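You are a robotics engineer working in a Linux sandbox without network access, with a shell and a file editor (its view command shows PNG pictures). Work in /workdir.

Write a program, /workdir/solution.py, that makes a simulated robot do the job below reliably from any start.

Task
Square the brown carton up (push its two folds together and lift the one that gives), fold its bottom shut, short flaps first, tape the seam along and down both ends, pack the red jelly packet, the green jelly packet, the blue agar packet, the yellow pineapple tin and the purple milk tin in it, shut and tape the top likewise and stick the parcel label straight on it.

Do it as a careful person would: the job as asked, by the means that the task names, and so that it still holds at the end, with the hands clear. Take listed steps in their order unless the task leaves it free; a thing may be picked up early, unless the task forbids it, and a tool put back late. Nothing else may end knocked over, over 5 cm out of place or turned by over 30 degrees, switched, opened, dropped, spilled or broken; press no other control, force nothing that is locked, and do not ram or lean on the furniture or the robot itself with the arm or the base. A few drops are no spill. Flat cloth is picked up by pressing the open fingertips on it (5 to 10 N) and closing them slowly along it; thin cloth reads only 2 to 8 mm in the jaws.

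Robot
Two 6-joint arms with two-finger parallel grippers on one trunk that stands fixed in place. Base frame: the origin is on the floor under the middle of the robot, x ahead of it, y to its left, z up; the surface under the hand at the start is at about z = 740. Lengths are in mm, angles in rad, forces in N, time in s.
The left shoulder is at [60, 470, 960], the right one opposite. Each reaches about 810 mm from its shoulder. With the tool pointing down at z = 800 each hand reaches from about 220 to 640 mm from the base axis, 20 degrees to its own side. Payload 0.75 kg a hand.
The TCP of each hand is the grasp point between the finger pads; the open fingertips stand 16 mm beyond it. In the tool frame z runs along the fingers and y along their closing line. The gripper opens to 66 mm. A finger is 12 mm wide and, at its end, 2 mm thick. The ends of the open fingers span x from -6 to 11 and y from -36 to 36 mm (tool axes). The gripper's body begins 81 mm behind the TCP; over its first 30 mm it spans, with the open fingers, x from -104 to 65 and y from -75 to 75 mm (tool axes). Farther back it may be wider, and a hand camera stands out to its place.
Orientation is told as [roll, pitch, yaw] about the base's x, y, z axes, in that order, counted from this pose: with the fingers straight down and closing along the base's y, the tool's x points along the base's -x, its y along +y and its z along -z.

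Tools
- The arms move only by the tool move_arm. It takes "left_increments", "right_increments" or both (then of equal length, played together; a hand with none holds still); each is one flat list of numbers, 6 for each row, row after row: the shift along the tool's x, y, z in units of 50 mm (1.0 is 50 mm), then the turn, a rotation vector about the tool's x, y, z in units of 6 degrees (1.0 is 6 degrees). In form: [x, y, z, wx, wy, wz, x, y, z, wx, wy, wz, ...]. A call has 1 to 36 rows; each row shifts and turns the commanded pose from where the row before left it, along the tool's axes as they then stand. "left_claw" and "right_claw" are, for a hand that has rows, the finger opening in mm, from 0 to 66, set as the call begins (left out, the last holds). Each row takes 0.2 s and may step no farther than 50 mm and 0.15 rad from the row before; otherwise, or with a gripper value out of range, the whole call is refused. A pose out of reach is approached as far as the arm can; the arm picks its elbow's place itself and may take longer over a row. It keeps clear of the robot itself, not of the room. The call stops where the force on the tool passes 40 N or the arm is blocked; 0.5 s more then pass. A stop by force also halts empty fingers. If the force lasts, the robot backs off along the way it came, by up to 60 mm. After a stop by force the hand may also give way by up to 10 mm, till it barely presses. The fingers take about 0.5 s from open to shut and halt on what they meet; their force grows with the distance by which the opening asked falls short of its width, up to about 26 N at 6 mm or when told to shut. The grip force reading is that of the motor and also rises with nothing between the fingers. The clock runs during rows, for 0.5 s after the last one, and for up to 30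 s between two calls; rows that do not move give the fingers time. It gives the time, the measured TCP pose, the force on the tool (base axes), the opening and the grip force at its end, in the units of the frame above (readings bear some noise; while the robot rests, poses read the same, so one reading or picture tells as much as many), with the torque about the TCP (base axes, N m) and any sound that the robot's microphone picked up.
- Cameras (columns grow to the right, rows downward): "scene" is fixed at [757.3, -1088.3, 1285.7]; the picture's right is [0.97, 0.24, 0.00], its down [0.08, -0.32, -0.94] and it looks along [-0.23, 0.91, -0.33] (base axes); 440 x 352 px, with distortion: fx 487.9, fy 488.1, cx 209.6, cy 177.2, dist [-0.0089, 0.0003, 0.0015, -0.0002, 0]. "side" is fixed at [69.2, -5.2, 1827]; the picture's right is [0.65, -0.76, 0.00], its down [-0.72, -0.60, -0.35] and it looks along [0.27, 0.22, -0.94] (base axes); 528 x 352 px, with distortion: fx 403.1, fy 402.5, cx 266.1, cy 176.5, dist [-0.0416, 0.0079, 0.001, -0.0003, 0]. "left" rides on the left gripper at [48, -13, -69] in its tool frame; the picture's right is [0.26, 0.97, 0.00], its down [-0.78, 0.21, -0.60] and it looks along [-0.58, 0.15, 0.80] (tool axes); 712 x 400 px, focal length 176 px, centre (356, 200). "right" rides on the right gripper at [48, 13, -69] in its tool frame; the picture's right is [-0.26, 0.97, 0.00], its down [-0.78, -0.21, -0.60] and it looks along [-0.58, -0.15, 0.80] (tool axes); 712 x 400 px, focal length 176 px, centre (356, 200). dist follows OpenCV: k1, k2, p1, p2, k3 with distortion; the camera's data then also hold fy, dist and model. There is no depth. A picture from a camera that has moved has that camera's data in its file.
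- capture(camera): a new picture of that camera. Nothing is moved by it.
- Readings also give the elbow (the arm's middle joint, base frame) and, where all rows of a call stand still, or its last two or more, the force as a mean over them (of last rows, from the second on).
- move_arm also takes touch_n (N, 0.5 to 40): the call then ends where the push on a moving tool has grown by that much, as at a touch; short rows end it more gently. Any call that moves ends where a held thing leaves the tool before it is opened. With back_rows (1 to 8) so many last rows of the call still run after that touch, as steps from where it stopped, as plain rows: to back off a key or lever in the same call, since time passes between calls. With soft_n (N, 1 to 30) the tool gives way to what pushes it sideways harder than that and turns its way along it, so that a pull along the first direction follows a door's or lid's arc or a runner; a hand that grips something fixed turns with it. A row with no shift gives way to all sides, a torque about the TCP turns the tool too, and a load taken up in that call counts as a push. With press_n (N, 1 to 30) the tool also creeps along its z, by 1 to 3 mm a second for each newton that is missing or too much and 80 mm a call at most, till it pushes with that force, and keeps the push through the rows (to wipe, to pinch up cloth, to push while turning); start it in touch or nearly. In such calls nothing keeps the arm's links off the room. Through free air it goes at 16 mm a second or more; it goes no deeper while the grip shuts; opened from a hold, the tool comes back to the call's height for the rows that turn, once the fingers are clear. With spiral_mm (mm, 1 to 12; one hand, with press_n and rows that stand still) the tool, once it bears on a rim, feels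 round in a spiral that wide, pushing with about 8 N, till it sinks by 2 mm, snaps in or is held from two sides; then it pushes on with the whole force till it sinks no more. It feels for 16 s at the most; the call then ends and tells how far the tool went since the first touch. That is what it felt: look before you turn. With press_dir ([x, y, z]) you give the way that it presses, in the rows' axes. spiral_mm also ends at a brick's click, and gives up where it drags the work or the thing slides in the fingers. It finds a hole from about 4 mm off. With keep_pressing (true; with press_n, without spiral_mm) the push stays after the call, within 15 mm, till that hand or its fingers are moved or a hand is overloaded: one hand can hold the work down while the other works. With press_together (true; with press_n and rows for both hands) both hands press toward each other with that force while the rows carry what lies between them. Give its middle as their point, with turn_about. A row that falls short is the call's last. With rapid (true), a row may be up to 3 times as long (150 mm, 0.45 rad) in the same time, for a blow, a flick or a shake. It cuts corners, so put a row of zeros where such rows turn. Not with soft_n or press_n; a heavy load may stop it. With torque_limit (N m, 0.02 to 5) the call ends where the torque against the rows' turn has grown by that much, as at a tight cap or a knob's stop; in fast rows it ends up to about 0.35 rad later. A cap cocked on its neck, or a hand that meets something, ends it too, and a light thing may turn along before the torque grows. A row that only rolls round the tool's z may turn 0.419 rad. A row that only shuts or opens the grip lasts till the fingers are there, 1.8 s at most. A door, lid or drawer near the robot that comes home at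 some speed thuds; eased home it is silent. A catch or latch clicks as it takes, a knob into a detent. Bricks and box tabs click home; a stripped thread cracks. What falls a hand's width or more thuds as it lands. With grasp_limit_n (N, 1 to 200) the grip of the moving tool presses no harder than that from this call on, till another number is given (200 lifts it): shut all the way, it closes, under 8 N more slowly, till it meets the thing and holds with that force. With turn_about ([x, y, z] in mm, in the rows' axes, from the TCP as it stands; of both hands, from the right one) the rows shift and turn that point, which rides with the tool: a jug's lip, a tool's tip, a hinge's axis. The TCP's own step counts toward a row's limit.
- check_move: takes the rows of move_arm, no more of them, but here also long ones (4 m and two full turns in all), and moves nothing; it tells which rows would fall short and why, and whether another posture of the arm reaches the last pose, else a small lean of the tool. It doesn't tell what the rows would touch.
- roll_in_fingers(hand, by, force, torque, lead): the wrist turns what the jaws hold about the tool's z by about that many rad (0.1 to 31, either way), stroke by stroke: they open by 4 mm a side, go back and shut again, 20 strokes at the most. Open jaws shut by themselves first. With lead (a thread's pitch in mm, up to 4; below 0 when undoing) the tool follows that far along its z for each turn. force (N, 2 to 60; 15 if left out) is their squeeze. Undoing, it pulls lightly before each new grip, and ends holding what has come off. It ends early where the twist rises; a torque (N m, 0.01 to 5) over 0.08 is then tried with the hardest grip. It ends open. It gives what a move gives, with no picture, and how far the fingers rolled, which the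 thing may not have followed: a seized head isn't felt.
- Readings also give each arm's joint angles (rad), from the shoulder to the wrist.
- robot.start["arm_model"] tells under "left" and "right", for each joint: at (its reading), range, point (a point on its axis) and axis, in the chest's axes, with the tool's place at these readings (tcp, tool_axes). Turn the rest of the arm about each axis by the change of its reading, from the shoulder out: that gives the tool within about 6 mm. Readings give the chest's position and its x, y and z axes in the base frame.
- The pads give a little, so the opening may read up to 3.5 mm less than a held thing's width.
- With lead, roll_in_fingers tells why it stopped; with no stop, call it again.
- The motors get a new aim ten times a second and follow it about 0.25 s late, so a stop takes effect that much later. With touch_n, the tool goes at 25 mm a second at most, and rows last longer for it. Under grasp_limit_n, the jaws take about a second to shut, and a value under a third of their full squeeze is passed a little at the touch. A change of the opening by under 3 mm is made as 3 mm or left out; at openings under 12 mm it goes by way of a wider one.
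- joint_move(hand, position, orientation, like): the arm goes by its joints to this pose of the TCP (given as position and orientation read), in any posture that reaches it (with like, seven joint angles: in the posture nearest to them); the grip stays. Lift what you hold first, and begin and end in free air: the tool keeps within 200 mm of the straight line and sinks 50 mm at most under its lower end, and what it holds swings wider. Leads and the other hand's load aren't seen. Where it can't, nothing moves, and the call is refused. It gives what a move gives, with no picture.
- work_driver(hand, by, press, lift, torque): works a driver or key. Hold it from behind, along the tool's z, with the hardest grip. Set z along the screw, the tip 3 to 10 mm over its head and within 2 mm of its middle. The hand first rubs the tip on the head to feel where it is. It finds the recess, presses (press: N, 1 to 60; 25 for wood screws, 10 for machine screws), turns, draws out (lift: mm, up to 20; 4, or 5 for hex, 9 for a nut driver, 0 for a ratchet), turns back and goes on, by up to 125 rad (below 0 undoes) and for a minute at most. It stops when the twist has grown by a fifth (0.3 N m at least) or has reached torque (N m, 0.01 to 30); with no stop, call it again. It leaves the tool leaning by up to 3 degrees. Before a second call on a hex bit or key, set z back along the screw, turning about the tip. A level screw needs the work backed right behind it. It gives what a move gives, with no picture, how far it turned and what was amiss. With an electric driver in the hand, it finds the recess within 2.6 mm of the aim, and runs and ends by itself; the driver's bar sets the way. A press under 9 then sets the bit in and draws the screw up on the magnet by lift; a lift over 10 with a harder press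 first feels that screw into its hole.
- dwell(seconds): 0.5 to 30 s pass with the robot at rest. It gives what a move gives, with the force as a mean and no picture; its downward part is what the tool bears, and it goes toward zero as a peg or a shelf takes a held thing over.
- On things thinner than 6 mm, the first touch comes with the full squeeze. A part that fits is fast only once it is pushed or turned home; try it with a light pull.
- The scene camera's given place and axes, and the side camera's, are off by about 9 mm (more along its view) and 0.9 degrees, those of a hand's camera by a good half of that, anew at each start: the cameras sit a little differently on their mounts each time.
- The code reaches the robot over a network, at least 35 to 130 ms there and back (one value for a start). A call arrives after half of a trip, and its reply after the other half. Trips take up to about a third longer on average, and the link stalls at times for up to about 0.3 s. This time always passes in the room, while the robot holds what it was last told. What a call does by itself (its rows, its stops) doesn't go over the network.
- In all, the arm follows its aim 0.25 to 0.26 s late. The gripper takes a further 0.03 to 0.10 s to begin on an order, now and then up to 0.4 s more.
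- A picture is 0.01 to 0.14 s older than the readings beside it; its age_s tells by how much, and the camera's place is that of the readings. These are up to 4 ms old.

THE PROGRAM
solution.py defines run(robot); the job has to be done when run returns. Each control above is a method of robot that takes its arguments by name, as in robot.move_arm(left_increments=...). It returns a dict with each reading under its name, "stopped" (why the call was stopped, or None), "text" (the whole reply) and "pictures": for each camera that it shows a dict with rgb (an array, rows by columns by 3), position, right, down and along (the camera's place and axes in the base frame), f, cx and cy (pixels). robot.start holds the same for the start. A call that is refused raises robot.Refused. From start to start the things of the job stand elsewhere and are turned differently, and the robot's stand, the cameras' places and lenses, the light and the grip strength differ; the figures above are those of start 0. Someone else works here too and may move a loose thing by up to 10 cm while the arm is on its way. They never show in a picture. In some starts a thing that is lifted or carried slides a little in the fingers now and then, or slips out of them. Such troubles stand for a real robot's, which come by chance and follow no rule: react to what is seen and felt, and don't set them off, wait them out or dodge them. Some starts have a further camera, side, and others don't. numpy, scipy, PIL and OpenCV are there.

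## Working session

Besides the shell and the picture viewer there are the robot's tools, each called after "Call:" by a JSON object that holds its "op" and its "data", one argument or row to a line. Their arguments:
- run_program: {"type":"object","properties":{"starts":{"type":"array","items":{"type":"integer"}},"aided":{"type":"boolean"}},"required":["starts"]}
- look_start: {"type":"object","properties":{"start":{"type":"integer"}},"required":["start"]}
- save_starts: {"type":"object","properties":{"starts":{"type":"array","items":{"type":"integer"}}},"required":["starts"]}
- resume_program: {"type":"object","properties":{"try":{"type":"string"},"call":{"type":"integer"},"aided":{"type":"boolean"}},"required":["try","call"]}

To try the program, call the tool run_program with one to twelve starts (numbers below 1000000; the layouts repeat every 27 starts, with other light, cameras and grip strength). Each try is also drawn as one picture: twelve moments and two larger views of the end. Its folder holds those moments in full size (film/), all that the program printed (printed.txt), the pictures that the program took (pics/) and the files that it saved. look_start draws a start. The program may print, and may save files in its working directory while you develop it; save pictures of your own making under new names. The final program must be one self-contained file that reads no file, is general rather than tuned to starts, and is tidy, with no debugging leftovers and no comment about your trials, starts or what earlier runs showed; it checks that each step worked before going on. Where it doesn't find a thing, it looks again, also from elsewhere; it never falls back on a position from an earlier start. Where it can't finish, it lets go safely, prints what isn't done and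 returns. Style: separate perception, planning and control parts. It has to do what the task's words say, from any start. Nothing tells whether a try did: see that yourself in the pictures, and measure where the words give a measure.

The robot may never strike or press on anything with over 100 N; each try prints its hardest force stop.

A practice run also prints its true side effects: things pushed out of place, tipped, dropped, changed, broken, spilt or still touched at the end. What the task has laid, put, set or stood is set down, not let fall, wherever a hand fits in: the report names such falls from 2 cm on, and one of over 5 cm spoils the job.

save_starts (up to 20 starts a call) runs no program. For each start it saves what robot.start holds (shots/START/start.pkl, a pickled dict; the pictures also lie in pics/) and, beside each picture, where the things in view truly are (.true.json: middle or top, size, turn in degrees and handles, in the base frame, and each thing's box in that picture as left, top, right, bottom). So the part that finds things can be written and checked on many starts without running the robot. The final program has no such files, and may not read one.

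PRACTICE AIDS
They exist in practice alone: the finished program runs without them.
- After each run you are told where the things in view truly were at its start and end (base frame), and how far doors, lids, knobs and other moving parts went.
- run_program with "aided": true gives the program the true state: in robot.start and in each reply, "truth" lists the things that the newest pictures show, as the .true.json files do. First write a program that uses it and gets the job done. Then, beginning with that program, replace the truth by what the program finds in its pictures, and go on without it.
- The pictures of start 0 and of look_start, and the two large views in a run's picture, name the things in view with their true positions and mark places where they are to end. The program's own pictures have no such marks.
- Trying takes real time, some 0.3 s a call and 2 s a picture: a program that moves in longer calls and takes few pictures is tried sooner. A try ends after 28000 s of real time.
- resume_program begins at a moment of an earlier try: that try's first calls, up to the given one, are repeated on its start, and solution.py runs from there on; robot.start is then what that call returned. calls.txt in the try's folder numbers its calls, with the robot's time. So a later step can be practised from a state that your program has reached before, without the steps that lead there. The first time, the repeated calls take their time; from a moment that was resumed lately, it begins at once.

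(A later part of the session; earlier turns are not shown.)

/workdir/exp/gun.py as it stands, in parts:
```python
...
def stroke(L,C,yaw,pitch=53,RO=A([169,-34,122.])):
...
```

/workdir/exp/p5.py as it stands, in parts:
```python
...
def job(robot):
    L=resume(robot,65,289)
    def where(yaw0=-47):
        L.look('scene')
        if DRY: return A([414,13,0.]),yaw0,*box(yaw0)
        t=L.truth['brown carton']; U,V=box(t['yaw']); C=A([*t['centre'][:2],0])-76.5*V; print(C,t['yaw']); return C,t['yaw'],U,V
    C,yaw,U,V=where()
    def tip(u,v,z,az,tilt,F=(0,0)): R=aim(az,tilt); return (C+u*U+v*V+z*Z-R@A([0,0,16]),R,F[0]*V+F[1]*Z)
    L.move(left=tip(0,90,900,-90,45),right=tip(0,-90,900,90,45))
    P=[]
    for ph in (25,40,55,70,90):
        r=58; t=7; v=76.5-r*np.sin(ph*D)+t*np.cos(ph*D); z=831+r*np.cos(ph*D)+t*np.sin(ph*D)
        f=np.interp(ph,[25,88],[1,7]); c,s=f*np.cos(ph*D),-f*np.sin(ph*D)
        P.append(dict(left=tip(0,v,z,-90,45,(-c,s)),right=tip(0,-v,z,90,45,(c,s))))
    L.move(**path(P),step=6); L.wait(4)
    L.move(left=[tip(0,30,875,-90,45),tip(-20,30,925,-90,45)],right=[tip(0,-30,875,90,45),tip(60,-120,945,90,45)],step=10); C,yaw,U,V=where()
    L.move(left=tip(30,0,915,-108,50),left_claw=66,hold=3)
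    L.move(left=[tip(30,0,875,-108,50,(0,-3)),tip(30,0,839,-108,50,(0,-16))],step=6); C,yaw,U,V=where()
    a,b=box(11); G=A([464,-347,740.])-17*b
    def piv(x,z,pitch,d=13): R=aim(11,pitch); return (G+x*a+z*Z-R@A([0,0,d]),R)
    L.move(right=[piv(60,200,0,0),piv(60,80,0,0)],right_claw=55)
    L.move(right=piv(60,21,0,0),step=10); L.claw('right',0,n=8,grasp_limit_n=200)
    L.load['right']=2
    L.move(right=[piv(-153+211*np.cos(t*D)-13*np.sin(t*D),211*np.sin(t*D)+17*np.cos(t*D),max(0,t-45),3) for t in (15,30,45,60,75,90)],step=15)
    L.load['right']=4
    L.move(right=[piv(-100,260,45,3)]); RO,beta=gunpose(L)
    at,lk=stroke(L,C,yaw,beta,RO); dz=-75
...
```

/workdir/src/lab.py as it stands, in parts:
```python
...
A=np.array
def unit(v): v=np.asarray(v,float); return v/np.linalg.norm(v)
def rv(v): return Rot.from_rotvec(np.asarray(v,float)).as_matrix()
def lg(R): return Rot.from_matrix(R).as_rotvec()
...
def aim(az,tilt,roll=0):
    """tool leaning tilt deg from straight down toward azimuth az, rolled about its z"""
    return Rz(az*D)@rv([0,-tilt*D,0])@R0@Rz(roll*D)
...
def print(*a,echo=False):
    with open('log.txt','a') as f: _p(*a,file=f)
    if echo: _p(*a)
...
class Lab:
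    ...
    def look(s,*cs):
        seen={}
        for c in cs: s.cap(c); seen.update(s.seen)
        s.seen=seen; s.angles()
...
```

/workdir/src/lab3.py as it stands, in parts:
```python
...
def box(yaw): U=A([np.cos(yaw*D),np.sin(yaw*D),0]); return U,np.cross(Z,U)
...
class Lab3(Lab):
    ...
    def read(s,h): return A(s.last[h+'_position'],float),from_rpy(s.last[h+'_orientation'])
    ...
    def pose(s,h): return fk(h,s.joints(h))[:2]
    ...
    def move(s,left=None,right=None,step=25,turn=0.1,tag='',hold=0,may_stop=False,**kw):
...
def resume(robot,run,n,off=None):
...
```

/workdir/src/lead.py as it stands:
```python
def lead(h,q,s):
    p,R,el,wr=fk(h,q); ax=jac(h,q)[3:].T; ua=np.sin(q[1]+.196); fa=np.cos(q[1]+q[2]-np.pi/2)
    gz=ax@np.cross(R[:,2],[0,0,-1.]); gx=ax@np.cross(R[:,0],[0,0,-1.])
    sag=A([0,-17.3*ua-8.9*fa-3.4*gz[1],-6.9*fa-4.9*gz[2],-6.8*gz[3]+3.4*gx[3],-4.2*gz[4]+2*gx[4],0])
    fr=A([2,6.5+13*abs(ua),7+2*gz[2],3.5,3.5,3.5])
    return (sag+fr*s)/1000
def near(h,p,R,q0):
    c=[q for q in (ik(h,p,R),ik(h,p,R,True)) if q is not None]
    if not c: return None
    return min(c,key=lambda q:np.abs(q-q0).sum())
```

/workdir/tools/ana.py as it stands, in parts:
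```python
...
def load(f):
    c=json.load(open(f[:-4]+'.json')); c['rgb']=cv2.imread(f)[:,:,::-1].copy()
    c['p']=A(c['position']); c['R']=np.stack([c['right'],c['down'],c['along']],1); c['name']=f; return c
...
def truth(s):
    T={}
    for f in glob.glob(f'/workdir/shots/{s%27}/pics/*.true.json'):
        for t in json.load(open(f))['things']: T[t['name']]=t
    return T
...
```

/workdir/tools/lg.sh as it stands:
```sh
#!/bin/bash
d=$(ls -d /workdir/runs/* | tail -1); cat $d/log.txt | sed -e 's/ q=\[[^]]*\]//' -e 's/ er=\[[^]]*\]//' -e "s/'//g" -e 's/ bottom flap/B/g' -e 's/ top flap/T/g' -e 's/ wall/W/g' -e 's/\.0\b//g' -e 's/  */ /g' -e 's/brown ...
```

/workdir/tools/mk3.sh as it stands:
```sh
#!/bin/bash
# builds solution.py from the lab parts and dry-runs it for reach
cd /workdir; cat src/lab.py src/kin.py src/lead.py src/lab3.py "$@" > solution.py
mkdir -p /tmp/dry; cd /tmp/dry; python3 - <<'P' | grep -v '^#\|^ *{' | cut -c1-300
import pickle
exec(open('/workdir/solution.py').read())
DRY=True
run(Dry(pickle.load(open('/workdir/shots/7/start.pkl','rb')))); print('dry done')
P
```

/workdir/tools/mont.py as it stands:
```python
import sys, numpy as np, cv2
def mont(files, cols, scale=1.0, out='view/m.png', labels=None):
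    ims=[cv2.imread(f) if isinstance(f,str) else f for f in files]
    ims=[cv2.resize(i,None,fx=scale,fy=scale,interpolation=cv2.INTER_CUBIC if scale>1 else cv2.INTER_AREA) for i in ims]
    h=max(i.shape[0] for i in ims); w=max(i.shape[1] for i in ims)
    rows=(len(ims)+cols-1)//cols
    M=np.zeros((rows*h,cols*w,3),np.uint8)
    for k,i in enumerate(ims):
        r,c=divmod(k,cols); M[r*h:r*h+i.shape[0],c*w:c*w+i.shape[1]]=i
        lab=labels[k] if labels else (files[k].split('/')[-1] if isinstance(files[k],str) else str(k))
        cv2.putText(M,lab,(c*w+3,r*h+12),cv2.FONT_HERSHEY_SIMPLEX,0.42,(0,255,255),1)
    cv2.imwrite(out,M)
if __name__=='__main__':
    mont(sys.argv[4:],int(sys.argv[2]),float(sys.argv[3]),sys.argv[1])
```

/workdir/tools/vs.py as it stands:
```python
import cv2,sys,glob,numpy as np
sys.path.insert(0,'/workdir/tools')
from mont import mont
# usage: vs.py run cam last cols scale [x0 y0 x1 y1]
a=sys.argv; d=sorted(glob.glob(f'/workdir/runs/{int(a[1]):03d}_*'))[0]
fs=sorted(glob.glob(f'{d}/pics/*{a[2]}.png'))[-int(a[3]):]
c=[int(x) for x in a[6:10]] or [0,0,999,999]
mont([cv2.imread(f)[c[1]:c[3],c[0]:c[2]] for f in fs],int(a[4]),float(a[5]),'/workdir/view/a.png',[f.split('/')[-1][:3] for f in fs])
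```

```bash
cd /workdir; tools/lg.sh | cut -c1-230 | sed -e 's/[a-z]*[BW]: [0-9.]*,\?//g' -e 's/array//g' -e 's/\] [0-9-]* [0-9]* \[.*T \(-\?[0-9]*\.[0-9][0-9]\)[0-9]*/] T \1/'; python3 tools/vs.py 66 scene 12 6 .85 100 60 360 280
```

```text
 {backT: 32.4,  frontT: 42.5,  leftT: 87.4,  rightT: 86.6} [(C, [469, 66, 787], -46, 90)]
[414. 12.9 0. ] -46
#291 l p=[480 88 912] e=[1.1 0.8 0.2] F=[-9 5 0] g=4/0 
#291 r p=[347 -62 913] e=[-2.1 -1.3 1.6] F=[-4 -5 0] g=3/0 
#292 l p=[431 41 852] e=[3.5 3.7 3.1] F=[-2 6 17] g=4/0 
#292 r p=[401 -12 851] e=[ 0.1 -0.4 2. ] F=[-4 -4 9] g=3/0 
#294 l p=[422 58 936] e=[ 0.4 -1.2 0.1] F=[ 9 -7 -4] g=4/0 
#294 r p=[ 367 -125 956] e=[-1.9 -0.5 -0.1] F=[ 6 5 -3] g=3/0 
 {backT: 42.8,  frontT: 42.4,  leftT: 87.4,  rightT: 87.4} [(C, [469, 66, 787], -46, 90)]
[414. 12.9 0. ] -46
#296 l p=[440 2 925] e=[ 1.3 -0.6 -0.2] F=[-9 7 0] g=66/0 
#297 l p=[437 -8 893] e=[ -1.4 -10.5 43.7] F=[-3 3 2] g=65/0 stopped in row 13 (left hand): the force on the tool passed its limit at 40 N (the reading
FAULT stopped in row 13 (left hand): the force on the tool passed its limit at 40 N (the readings are from after the stop); the commanded pose is now the measured one
```

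View /workdir/view/a.png

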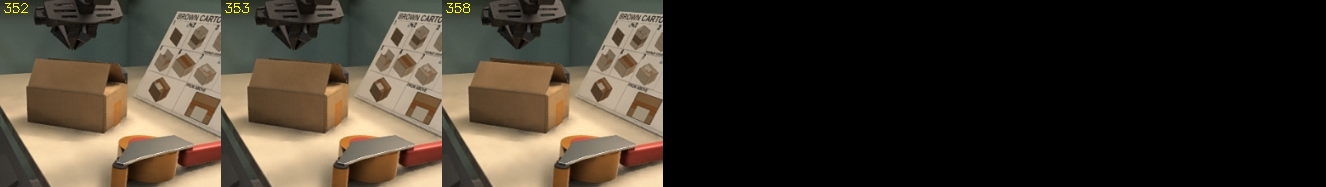

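```bash
cd /workdir; python3 - <<'E'
s=open('exp/p5.py').read()
a=s.index("    L.move(left=tip(0,90,900"); b=s.index("    a,b=box(11)")
s=s[:a]+'''    L.move(left=[tip(0,0,925,-90,40),tip(30,0,915,-66,28)],left_claw=66,hold=3)
    L.move(left=[tip(30,0,880,-66,28,(0,-2)),tip(30,0,842,-66,28,(0,-8))],step=6)
    L.move(left=[tip(30,0,841,-90,35,(0,-6)),tip(30,0,841,-108,50,(0,-6)),tip(30,0,839,-108,50,(0,-16))],step=6,turn=.06); C,yaw,U,V=where()
'''+s[b:]
s=s.replace("resume(robot,65,289)","resume(robot,66,295)")
open('exp/p6.py','w').write(s)
E
tools/mk3.sh exp/gun.py exp/p6.py
```

```text
dry done
```

Call:
{"op": "resume_program", "data": {
  "try": "066_start7",
  "call": 295,
  "aided": true
}}

```text
start 7: the program ran to its end; ended at 613 s after 45 calls; force stops 0; side effects: pc gun is still touched; picture: runs/067_start7/film.png
truly, at the start (base frame, mm): brown carton middle [440.0, -13.0, 742.0], turned -96.0 degrees; red jelly packet middle [299.0, 198.0, 755.0], turned -99.0 degrees; brown carton inside top [401.0, -9.0, 818.0], turned -96.0 degrees; green jelly packet middle [414.0, 221.0, 755.0], turned -92.0 degrees; blue agar packet middle [407.0, 323.0, 752.0], turned -88.0 degrees; yellow pineapple tin middle [320.0, 332.0, 758.0], turned -97.0 degrees; purple milk tin middle [369.0, -496.0, 757.0], turned -90.0 degrees; parcel label middle [583.0, 287.0, 815.0], turned -105.0 degrees; brown carton back bottom flap middle [341.0, -153.0, 751.0], turned to 0.0 degrees (shut 90.0, open 0.0); brown carton front bottom flap middle [357.0, -4.0, 742.0], turned to 0.0 degrees (shut 90.0, open 0.0); brown carton left bottom flap middle [364.0, 26.0, 748.0], turned to 0.0 degrees (shut 90.0, open 0.0); brown carton back wall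 middle [425.0, -162.0, 751.0], turned to 178.0 degrees (shut 90.0, open 0.0); brown carton right bottom flap middle [342.0, -183.0, 744.0], turned to -0.0 degrees (shut 90.0, open 0.0); brown carton left wall middle [444.0, 17.0, 748.0], turned to 2.0 degrees (shut 90.0, open 0.0); brown carton right wall middle [421.0, -192.0, 744.0], turned to 2.0 degrees (shut 90.0, open 0.0); brown carton back top flap middle [508.0, -171.0, 751.0], turned to 0.0 degrees (shut 90.0, open 0.0)
truly, at the end (base frame, mm): brown carton middle [469.0, 66.0, 787.0], turned -46.0 degrees; red jelly packet middle [480.0, -7.0, 762.0], turned -46.0 degrees; brown carton inside top [414.0, 12.0, 748.0], turned -46.0 degrees; purple milk tin middle [424.0, 27.0, 761.0], turned -99.0 degrees; parcel label middle [583.0, 287.0, 815.0], turned -105.0 degrees; red tape gun middle [500.0, -223.0, 1017.0], turned 130.0 degrees; brown carton left top flap middle [368.0, 60.0, 829.0], turned to 90.0 degrees (shut 90.0, open 0.0); brown carton left wall middle [340.0, 87.0, 787.0], turned to 88.8 degrees (shut 90.0, open 0.0); brown carton front top flap middle [442.0, 39.0, 833.0], turned to 90.3 degrees (shut 90.0, open 0.0); brown carton back top flap middle [389.0, -17.0, 833.0], turned to 90.3 degrees (shut 90.0, open 0.0); brown carton back wall middle [361.0, -44.0, 787.0], turned to 91.2 degrees (shut 90.0, open 0.0); brown carton front bottom flap middle [442.0, 39.0, 742.0], turned to 90.1 degrees (shut 90.0, open 0.0); brown carton right top flap middle [463.0, -39.0, 829.0], turned to 90.0 degrees (shut 90.0, open 0.0); brown carton back bottom flap middle [389.0, -17.0, 742.0], turned to 90.1 degrees (shut 90.0, open 0.0); brown carton right bottom flap middle [463.0, -39.0, 745.0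], turned to 89.8 degrees (shut 90.0, open 0.0); brown carton right wall middle [490.0, -65.0, 787.0], turned to 88.8 degrees (shut 90.0, open 0.0)
truly, parts that move: brown carton back bottom flap turns from 90 (shut) to 0 (open) degrees: 0 at the start, 0 to 90.1 on the way, 90.1 at the end; brown carton front bottom flap turns from 90 (shut) to 0 (open) degrees: 0 at the start, 0 to 90.1 on the way, 90.1 at the end; brown carton left bottom flap turns from 90 (shut) to 0 (open) degrees: 0 at the start, 0 to 0 on the way, 0 at the end; brown carton back wall turns from 90 (shut) to 0 (open) degrees: 178 at the start, 91.2 to 178 on the way, 91.2 at the end; brown carton right bottom flap turns from 90 (shut) to 0 (open) degrees: -0 at the start, -0 to 89.8 on the way, 89.8 at the end; brown carton left wall turns from 90 (shut) to 0 (open) degrees: 2 at the start, 2 to 88.8 on the way, 88.8 at the end; brown carton right wall turns from 90 (shut) to 0 (open) degrees: 2 at the start, 2 to 88.8 on the way, 88.8 at the end; brown carton back top flap turns from 90 (shut) to 0 (open) degrees: 0 at the start, 0 to 90.3 on the way, 90.3 at the end
```

```bash
cd /workdir; cat > tools/lg3.sh <<'E'
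#!/bin/bash
/workdir/tools/lg.sh | cut -c1-260 | sed -e 's/[a-z]*[BW]: [0-9.]*,\?//g' -e 's/array//g' -e 's/\] [0-9-]* [0-9]* \[.*T \(-\?[0-9]*\.[0-9][0-9]\)[0-9]*/] T \1/' -e 's/ g=[0-9]*\/0 *$//'
E
chmod +x tools/lg3.sh; tools/lg3.sh; python3 tools/vs.py 67 scene 12 6 .85 100 60 360 280
```

```text
 { backT: 42.8,  frontT: 42.4, leftT: 87.4,  rightT: 87.4, } [(C, [469, 66, 787], -46, 90)]
[414. 12.9 0. ] -46
#297 l p=[433 -2 930] e=[1.7 0.1 0.5] F=[-4 5 0]
#298 l p=[430 -4 855] e=[-1.9 -1.8 -1.4] F=[ 2 -3 12]
#299 l p=[439 1 853] e=[ 0.6 -1.9 3.6] F=[ 3 -3 19]
 { backT: 90.3,  frontT: 90.3, leftT: 90,  rightT: 90, } [(C, [469, 66, 787], -46, 90)]
[414. 12.9 0. ] -46
#301 r p=[ 526 -355 821] e=[ 0.2 -2.3 1.3] F=[1 0 3]
#302 r p=[ 527 -354 764] e=[ 1.2 -2. 2.5] F=[0 0 3]
#303 claw r p=[ 527 -354 762] e=[ 0.9 -1.4 0.6] F=[2 0 7] g=22/27 
#304 r p=[ 304 -396 959] e=[ 1.8 -0.5 5.9] F=[3 0 4] g=22/27 
#305 r p=[ 367 -384 1004] e=[-0.3 -0.6 1.5] F=[-5 0 -7] g=22/26 
 { backT: 90.3,  frontT: 90.3, leftT: 90,  rightT: 90, } [(C, [469, 66, 787], -46, 90), (G, [353, -370, 938], -146, 93)]
 gun: c [54.5 16.5 37.9] h [-16.5 0.8 -23.8] beta 49 roller [161. -33.5 130.4] []
#307 r p=[295 137 990] e=[-0.3 -2.4 5.8] F=[ -3 -12 -4] g=22/27 
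#308 l p=[440 2 852] e=[-0.6 -1.2 3.9] F=[-8 6 23]
#309 r p=[305 127 984] e=[-2.6 -1.1 0.1] F=[ 4 16 -6] g=22/26 
#310 r p=[316 122 987] e=[17. -9.9 4.6] F=[-7 -8 -5] g=24/27 heard:rip
 roller [-121.1 -152. 775.4] lean 2 (hand -6.7) side -0.1 box [524. 118.1] T 1.44
#312 r p=[ 325 113 1034] e=[ 18.7 -11.5 -1.4] F=[ -4 8 -10] g=24/27 heard:rip, snap, rip, rip
 roller [-121.3 -152.2 820.9] lean 5.4 (hand -4.5) side -0.2 box [524. 118.1] T 1.07
#314 r p=[ 346 91 1065] e=[-3.1 0.1 -0. ] F=[ 6 15 -3] g=22/27 
 roller [-102.4 -142.2 850.6] lean 8.2 (hand 7) side 3.3 box [524. 118.1] T -0.25
#316 r p=[ 344 88 1061] e=[-4.3 -2.9 5.4] F=[ 2 3 11] g=22/27 heard:rip
 roller [ -98.3 -145.6 847.1] lean 7.2 (hand 7.7) side 3.2 box [524. 118.1] T -0.00
#318 r p=[ 367 65 1061] e=[-0.2 -6.3 5.3] F=[ 2 7 11] g=22/26 heard:rip
#319 l p=[488 110 934] e=[ 0.1 0.6 -0.2] F=[ 7 -2 -3]
 roller [ -63.8 -143. 847.3] lean 7 (hand 6.7) side 3.8 box [524. 118.1] T -0.02
#321 r p=[ 435 -5 1061] e=[ 1.2 -7.4 6.6] F=[2 5 9] g=22/26 heard:rip, rip
 roller [ 10.9 -141.4 847.8] lean 12.9 (hand 12.9) side 4.1 box [524. 118.1] T 0.17
#323 r p=[ 575 -151 1012] e=[ 4.1 -11.3 -3.7] F=[-9 -2 1] g=24/27 heard:rip, rip, rip
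 roller [ 93.9 -153.1 846.7] lean 48.1 (hand 41.3) side 1.1 box [524. 118.1] T 0.29
#325 l p=[387 48 862] e=[ 0.7 -0.8 0.3] F=[ 1 -1 2]
#326 l p=[386 48 852] e=[-0.3 -0.6 4.1] F=[ 0 1 28]
 roller [ 92.7 -152.8 848.4] lean 48.7 (hand 41.2) side 1.2 box [524. 118.1] T 0.29
#328 r p=[ 638 -213 942] e=[ 1.4 -5. 4.4] F=[-9 0 -1] g=22/27 
 roller [ 144.5 -154. 814.2] lean 62.3 (hand 62.9) side 0.6 box [524. 118.1] T -0.56
#330 r p=[ 625 -197 931] e=[-2.7 1.1 1.2] F=[18 -3 -7] g=22/27 heard:rip
 roller [ 122.4 -157.3 807. ] lean 62.7 (hand 67.5) side -0.8 box [524. 118.1] T -0.93
#332 r p=[ 625 -195 886] e=[-2.5 3.4 1.4] F=[-7 -7 0] g=23/28 heard:rip, snap, rip
 roller [ 122.9 -159.2 759. ] lean 62.2 (hand 67.9) side -1.7 box [524. 118.1] T -0.81
#334 r p=[ 562 -130 977] e=[-2.5 2.8 8.2] F=[14 2 -5] g=24/27 
 roller [ 133.6 -156.8 776. ] lean 28 (hand 35.6) side -1 box [524. 118.1] T -0.44
#336 r p=[ 537 -249 1074] e=[-1. -0. 2.6] F=[ 9 2 -4] g=23/27 heard:snap
 roller [ 217.7 -250.1 867.8] lean 23.5 (hand 29.3) side 1.3 box [524. 118.1] T -0.33
#338 l p=[305 126 927] e=[ 0.2 -2.8 -0.8] F=[ 4 -6 -3]
 roller [ 219.1 -251.7 867.8] lean 23.5 (hand 29.5) side 1.2 box [524. 119.1] T -0.34
```

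```bash
cd /workdir; python3 - <<'E'
import cv2,glob,numpy as np
d='runs/067_start7/pics/'
a=cv2.imread(sorted(glob.glob(d+'*scene.png'))[-1])[110:260,100:300]; b=cv2.imread(sorted(glob.glob(d+'*left.png'))[-1])
c=cv2.imread(sorted(glob.glob(d+'*scene.png'))[-3])[110:260,100:300]
cv2.imwrite('view/a.png',np.hstack([cv2.resize(np.vstack([c,a]),(267,400),interpolation=cv2.INTER_CUBIC),b]))
E
grep -h heard runs/053_start7/log.txt | sed 's/ p=.*heard/ heard/'
```

```text
#119  r heard:rip, rip
#123  r heard:snap, rip
#128  r heard:rip, rip
#130  r heard:rip, rip, rip, rip
#138  r heard:rip
#140  r heard:rip
#144  r heard:snap
```

View /workdir/view/a.png

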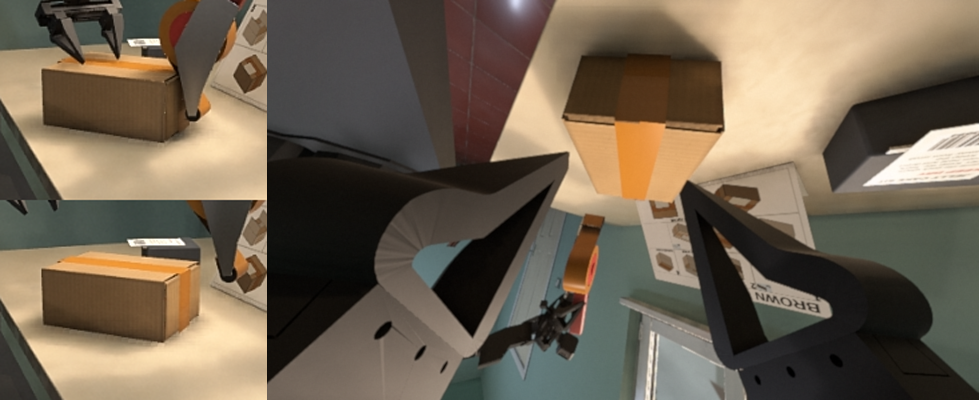

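```bash
cd /workdir; cat > exp/p7.py <<'E'
DRY=False
def job(robot):
    L=resume(robot,67,309)
    C=A([414,12.9,0]); yaw=-46; U,V=box(yaw)
    at,lk0=stroke(L,C,yaw,49,A([161,-33.5,130.4]))
    def lk():
        L.look('scene')
        if DRY: return
        g=L.truth['red tape gun']; p,R=L.pose('right'); c=A(g['centre']); h=A(g['handles'][0]); d=c-h
        n=unit(np.cross(unit(d),R[:,1])); a=unit(rv(-np.arctan2(16.5,93)*n)@d); b=np.cross(n,a); ro=c+141*a-50*b
        print('roller',A([U,V,Z])@(ro-C),np.arctan2(-a@U,-a[2])/D,L.last.get('heard'))
    L.move(right=at(-121,777,-3,fu=11,v=-7),step=5,hold=3); lk()
    for z in range(783,826,6): L.move(right=at(-121,z,-3,fu=11,v=-7),step=6,hold=3); lk()
E
tools/mk3.sh exp/gun.py exp/p7.py
```

```text
dry done
```

Call:
{"op": "resume_program", "data": {
  "try": "067_start7",
  "call": 309,
  "aided": true
}}

```text
start 7: the program ran to its end; ended at 574 s after 18 calls; force stops 0; side effects: pc carton back top is still touched; pc carton front top is still touched; pc gun is still touched; picture: runs/068_start7/film.png
truly, at the start (base frame, mm): brown carton middle [440.0, -13.0, 742.0], turned -96.0 degrees; red jelly packet middle [299.0, 198.0, 755.0], turned -99.0 degrees; brown carton inside top [401.0, -9.0, 818.0], turned -96.0 degrees; green jelly packet middle [414.0, 221.0, 755.0], turned -92.0 degrees; blue agar packet middle [407.0, 323.0, 752.0], turned -88.0 degrees; yellow pineapple tin middle [320.0, 332.0, 758.0], turned -97.0 degrees; purple milk tin middle [369.0, -496.0, 757.0], turned -90.0 degrees; parcel label middle [583.0, 287.0, 815.0], turned -105.0 degrees; brown carton back bottom flap middle [341.0, -153.0, 751.0], turned to 0.0 degrees (shut 90.0, open 0.0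); brown carton front bottom flap middle [357.0, -4.0, 742.0], turned to 0.0 degrees (shut 90.0, open 0.0); brown carton left bottom flap middle [364.0, 26.0, 748.0], turned to 0.0 degrees (shut 90.0, open 0.0); brown carton back wall middle [425.0, -162.0, 751.0], turned to 178.0 degrees (shut 90.0, open 0.0); brown carton right bottom flap middle [342.0, -183.0, 744.0], turned to -0.0 degrees (shut 90.0, open 0.0); brown carton left wall middle [444.0, 17.0, 748.0], turned to 2.0 degrees (shut 90.0, open 0.0); brown carton right wall middle [421.0, -192.0, 744.0], turned to 2.0 degrees (shut 90.0, open 0.0); brown carton back top flap middle [508.0, -171.0, 751.0], turned to 0.0 degrees (shut 90.0, open 0.0)
truly, at the end (base frame, mm): brown carton middle [469.0, 65.0, 787.0], turned -46.0 degrees; red jelly packet middle [480.0, -8.0, 762.0], turned -46.0 degrees; brown carton inside top [415.0, 12.0, 748.0], turned -46.0 degrees; purple milk tin middle [424.0, 27.0, 760.0], turned -99.0 degrees; parcel label middle [583.0, 287.0, 815.0], turned -105.0 degrees; brown carton front top flap middle [442.0, 39.0, 833.0], turned to 90.3 degrees (shut 90.0, open 0.0); brown carton right top flap middle [463.0, -39.0, 829.0], turned to 90.0 degrees (shut 90.0, open 0.0); brown carton back top flap middle [389.0, -17.0, 833.0], turned to 90.3 degrees (shut 90.0, open 0.0); brown carton left top flap middle [368.0, 60.0, 829.0], turned to 90.0 degrees (shut 90.0, open 0.0); red tape gun middle [301.0, 131.0, 961.0], turned 166.0 degrees; brown carton right wall middle [490.0, -66.0, 787.0], turned to 88.8 degrees (shut 90.0, open 0.0); brown carton back wall middle [362.0, -44.0, 787.0], turned to 91.2 degrees (shut 90.0, open 0.0); brown carton right bottom flap middle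 [463.0, -39.0, 745.0], turned to 89.7 degrees (shut 90.0, open 0.0); brown carton front bottom flap middle [442.0, 39.0, 742.0], turned to 90.0 degrees (shut 90.0, open 0.0); brown carton back bottom flap middle [389.0, -17.0, 742.0], turned to 90.0 degrees (shut 90.0, open 0.0); brown carton left wall middle [341.0, 87.0, 787.0], turned to 88.9 degrees (shut 90.0, open 0.0)
truly, parts that move: brown carton back bottom flap turns from 90 (shut) to 0 (open) degrees: 0 at the start, 0 to 90 on the way, 90 at the end; brown carton front bottom flap turns from 90 (shut) to 0 (open) degrees: 0 at the start, 0 to 90 on the way, 90 at the end; brown carton left bottom flap turns from 90 (shut) to 0 (open) degrees: 0 at the start, 0 to 0 on the way, 0 at the end; brown carton back wall turns from 90 (shut) to 0 (open) degrees: 178 at the start, 91.2 to 178 on the way, 91.2 at the end; brown carton right bottom flap turns from 90 (shut) to 0 (open) degrees: -0 at the start, -0 to 89.7 on the way, 89.7 at the end; brown carton left wall turns from 90 (shut) to 0 (open) degrees: 2 at the start, 2 to 88.9 on the way, 88.9 at the end; brown carton right wall turns from 90 (shut) to 0 (open) degrees: 2 at the start, 2 to 88.8 on the way, 88.8 at the end; brown carton back top flap turns from 90 (shut) to 0 (open) degrees: 0 at the start, 0 to 90.3 on the way, 90.3 at the end
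```

```bash
cd /workdir; tools/lg3.sh | grep -v '{'
```

```text
#310 r p=[316 122 986] e=[ 16.7 -10.1 4.3] F=[-7 -7 -6] g=24/27 heard:rip
roller [-120.4 0.4 775.4] 1.9566875015210727 rip
#312 r p=[317 122 991] e=[ 18.2 -10.1 2.8] F=[-5 3 -7] g=24/27 
roller [-120.4 0.6 779.4] 1.9569524113998418 None
#314 r p=[318 121 993] e=[ 18.8 -10.8 -0.6] F=[ -3 8 -10] g=24/27 heard:rip
roller [-119. 0. 782.4] 1.9561068644970814 rip
#316 r p=[318 120 998] e=[ 19.1 -11.5 -1.8] F=[ -3 7 -10] g=24/26 
roller [-121.1 -0.3 786.7] 2.7866615170546467 None
#318 r p=[ 319 120 1005] e=[ 19.3 -11.6 -1.4] F=[ -3 8 -10] g=25/27 heard:snap, rip
roller [-121.1 -0.4 792.7] 2.7866311199157634 snap, rip
#320 r p=[ 319 121 1011] e=[ 19.4 -11.4 -1.1] F=[-2 8 -9] g=25/27 heard:rip
roller [-120. -1.4 799.1] 2.364116396576692 rip
#322 r p=[ 319 120 1016] e=[ 19.3 -11.5 -2. ] F=[ -3 8 -10] g=25/27 
roller [-121.1 -0.3 804.7] 2.786656506064267 None
#324 r p=[ 319 120 1023] e=[ 19.3 -11.5 -1.4] F=[ -3 9 -10] g=25/27 
roller [-121.1 -0.3 810.7] 2.786646960750211 None
#326 r p=[ 319 120 1030] e=[ 20. -11.6 -0.5] F=[ -4 7 -10] g=25/27 heard:rip
roller [-118.3 0.4 818.4] 1.9559151572457756 rip
```

```bash
cd /workdir; python3 - <<'E'
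import json,glob
j=json.load(open(glob.glob('shots/7/pics/*side.true.json')[0] if glob.glob('shots/7/pics/*side.true.json') else glob.glob('shots/7/pics/*scene.true.json')[0]))
print([k for k in j if k!='things'], [t for t in j['things'] if 'label' in t['name'] or 'goal' in t['name']], {k:v for k,v in j.items() if k!='things'})
E
cat > exp/l1.py <<'E'
DRY=False
def job(robot):
    L=resume(robot,67,341)
    L.move(left=((480,100,1000),aim(-10,50))); L.look('left')
    L.move(left=((560,40,930),aim(-30,60))); L.look('left')
    L.move(left=((470,315,900),aim(-15,20))); L.look('left')
E
tail -1 runs/067_start7/calls.txt; tools/mk3.sh exp/gun.py exp/l1.py
```

```text
['time_s'] [{'name': 'parcel label', 'centre': [583.0, 287.0, 815.0], 'size': [76.0, 114.0, 0.0], 'yaw': -105.0, 'tilt': 0, 'foot_top_z': [814.0, 816.0], 'box': [140, 126, 153, 152]}] {'time_s': 0.0}
340 613.0 s capture
dry done
```

```bash
cd /workdir; ls; ls src exp tools; cat tools/mk3.sh; cat exp/l1.py; wc -l src/*.py
```

```text
__pycache__
exp
pics
runs
shots
solution.py
src
start0
tools
view
exp:
cal.py
e1.py
e2.py
e3.py
e4.py
e5.py
e6.py
e7.py
e8.py
f1.py
f2.py
f3.py
f4.py
f5.py
f6.py
f7.py
f8.py
f9.py
g1.py
g10.py
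g11.py
g12.py
g13.py
g14.py
g15.py
g16.py
g17.py
g18.py
g2.py
g3.py
g4.py
g5.py
g6.py
g7.py
g8.py
g9.py
gun.py
h1.py
h2.py
h3.py
h4.py
l1.py
p1.py
p2.py
p3.py
p4.py
p5.py
p6.py
p7.py
t1.py
t2.py
t3.py
t4.py

src:
kin.py
lab.py
lab2.py
lab3.py
lead.py

tools:
ana.py
calfit.py
fric.py
k.py
lg.sh
lg2.sh
lg3.sh
lr.py
lv.py
mk.sh
mk3.sh
mont.py
pnp.py
reach.py
rect.py
v.py
vs.py
#!/bin/bash
# builds solution.py from the lab parts and dry-runs it for reach
cd /workdir; cat src/lab.py src/kin.py src/lead.py src/lab3.py "$@" > solution.py
mkdir -p /tmp/dry; cd /tmp/dry; python3 - <<'P' | grep -v '^#\|^ *{' | cut -c1-300
import pickle
exec(open('/workdir/solution.py').read())
DRY=True
run(Dry(pickle.load(open('/workdir/shots/7/start.pkl','rb')))); print('dry done')
P
DRY=False
def job(robot):
    L=resume(robot,67,341)
    L.move(left=((480,100,1000),aim(-10,50))); L.look('left')
    L.move(left=((560,40,930),aim(-30,60))); L.look('left')
    L.move(left=((470,315,900),aim(-15,20))); L.look('left')
   29 src/kin.py
  108 src/lab.py
   74 src/lab2.py
   98 src/lab3.py
   10 src/lead.py
  319 total
```

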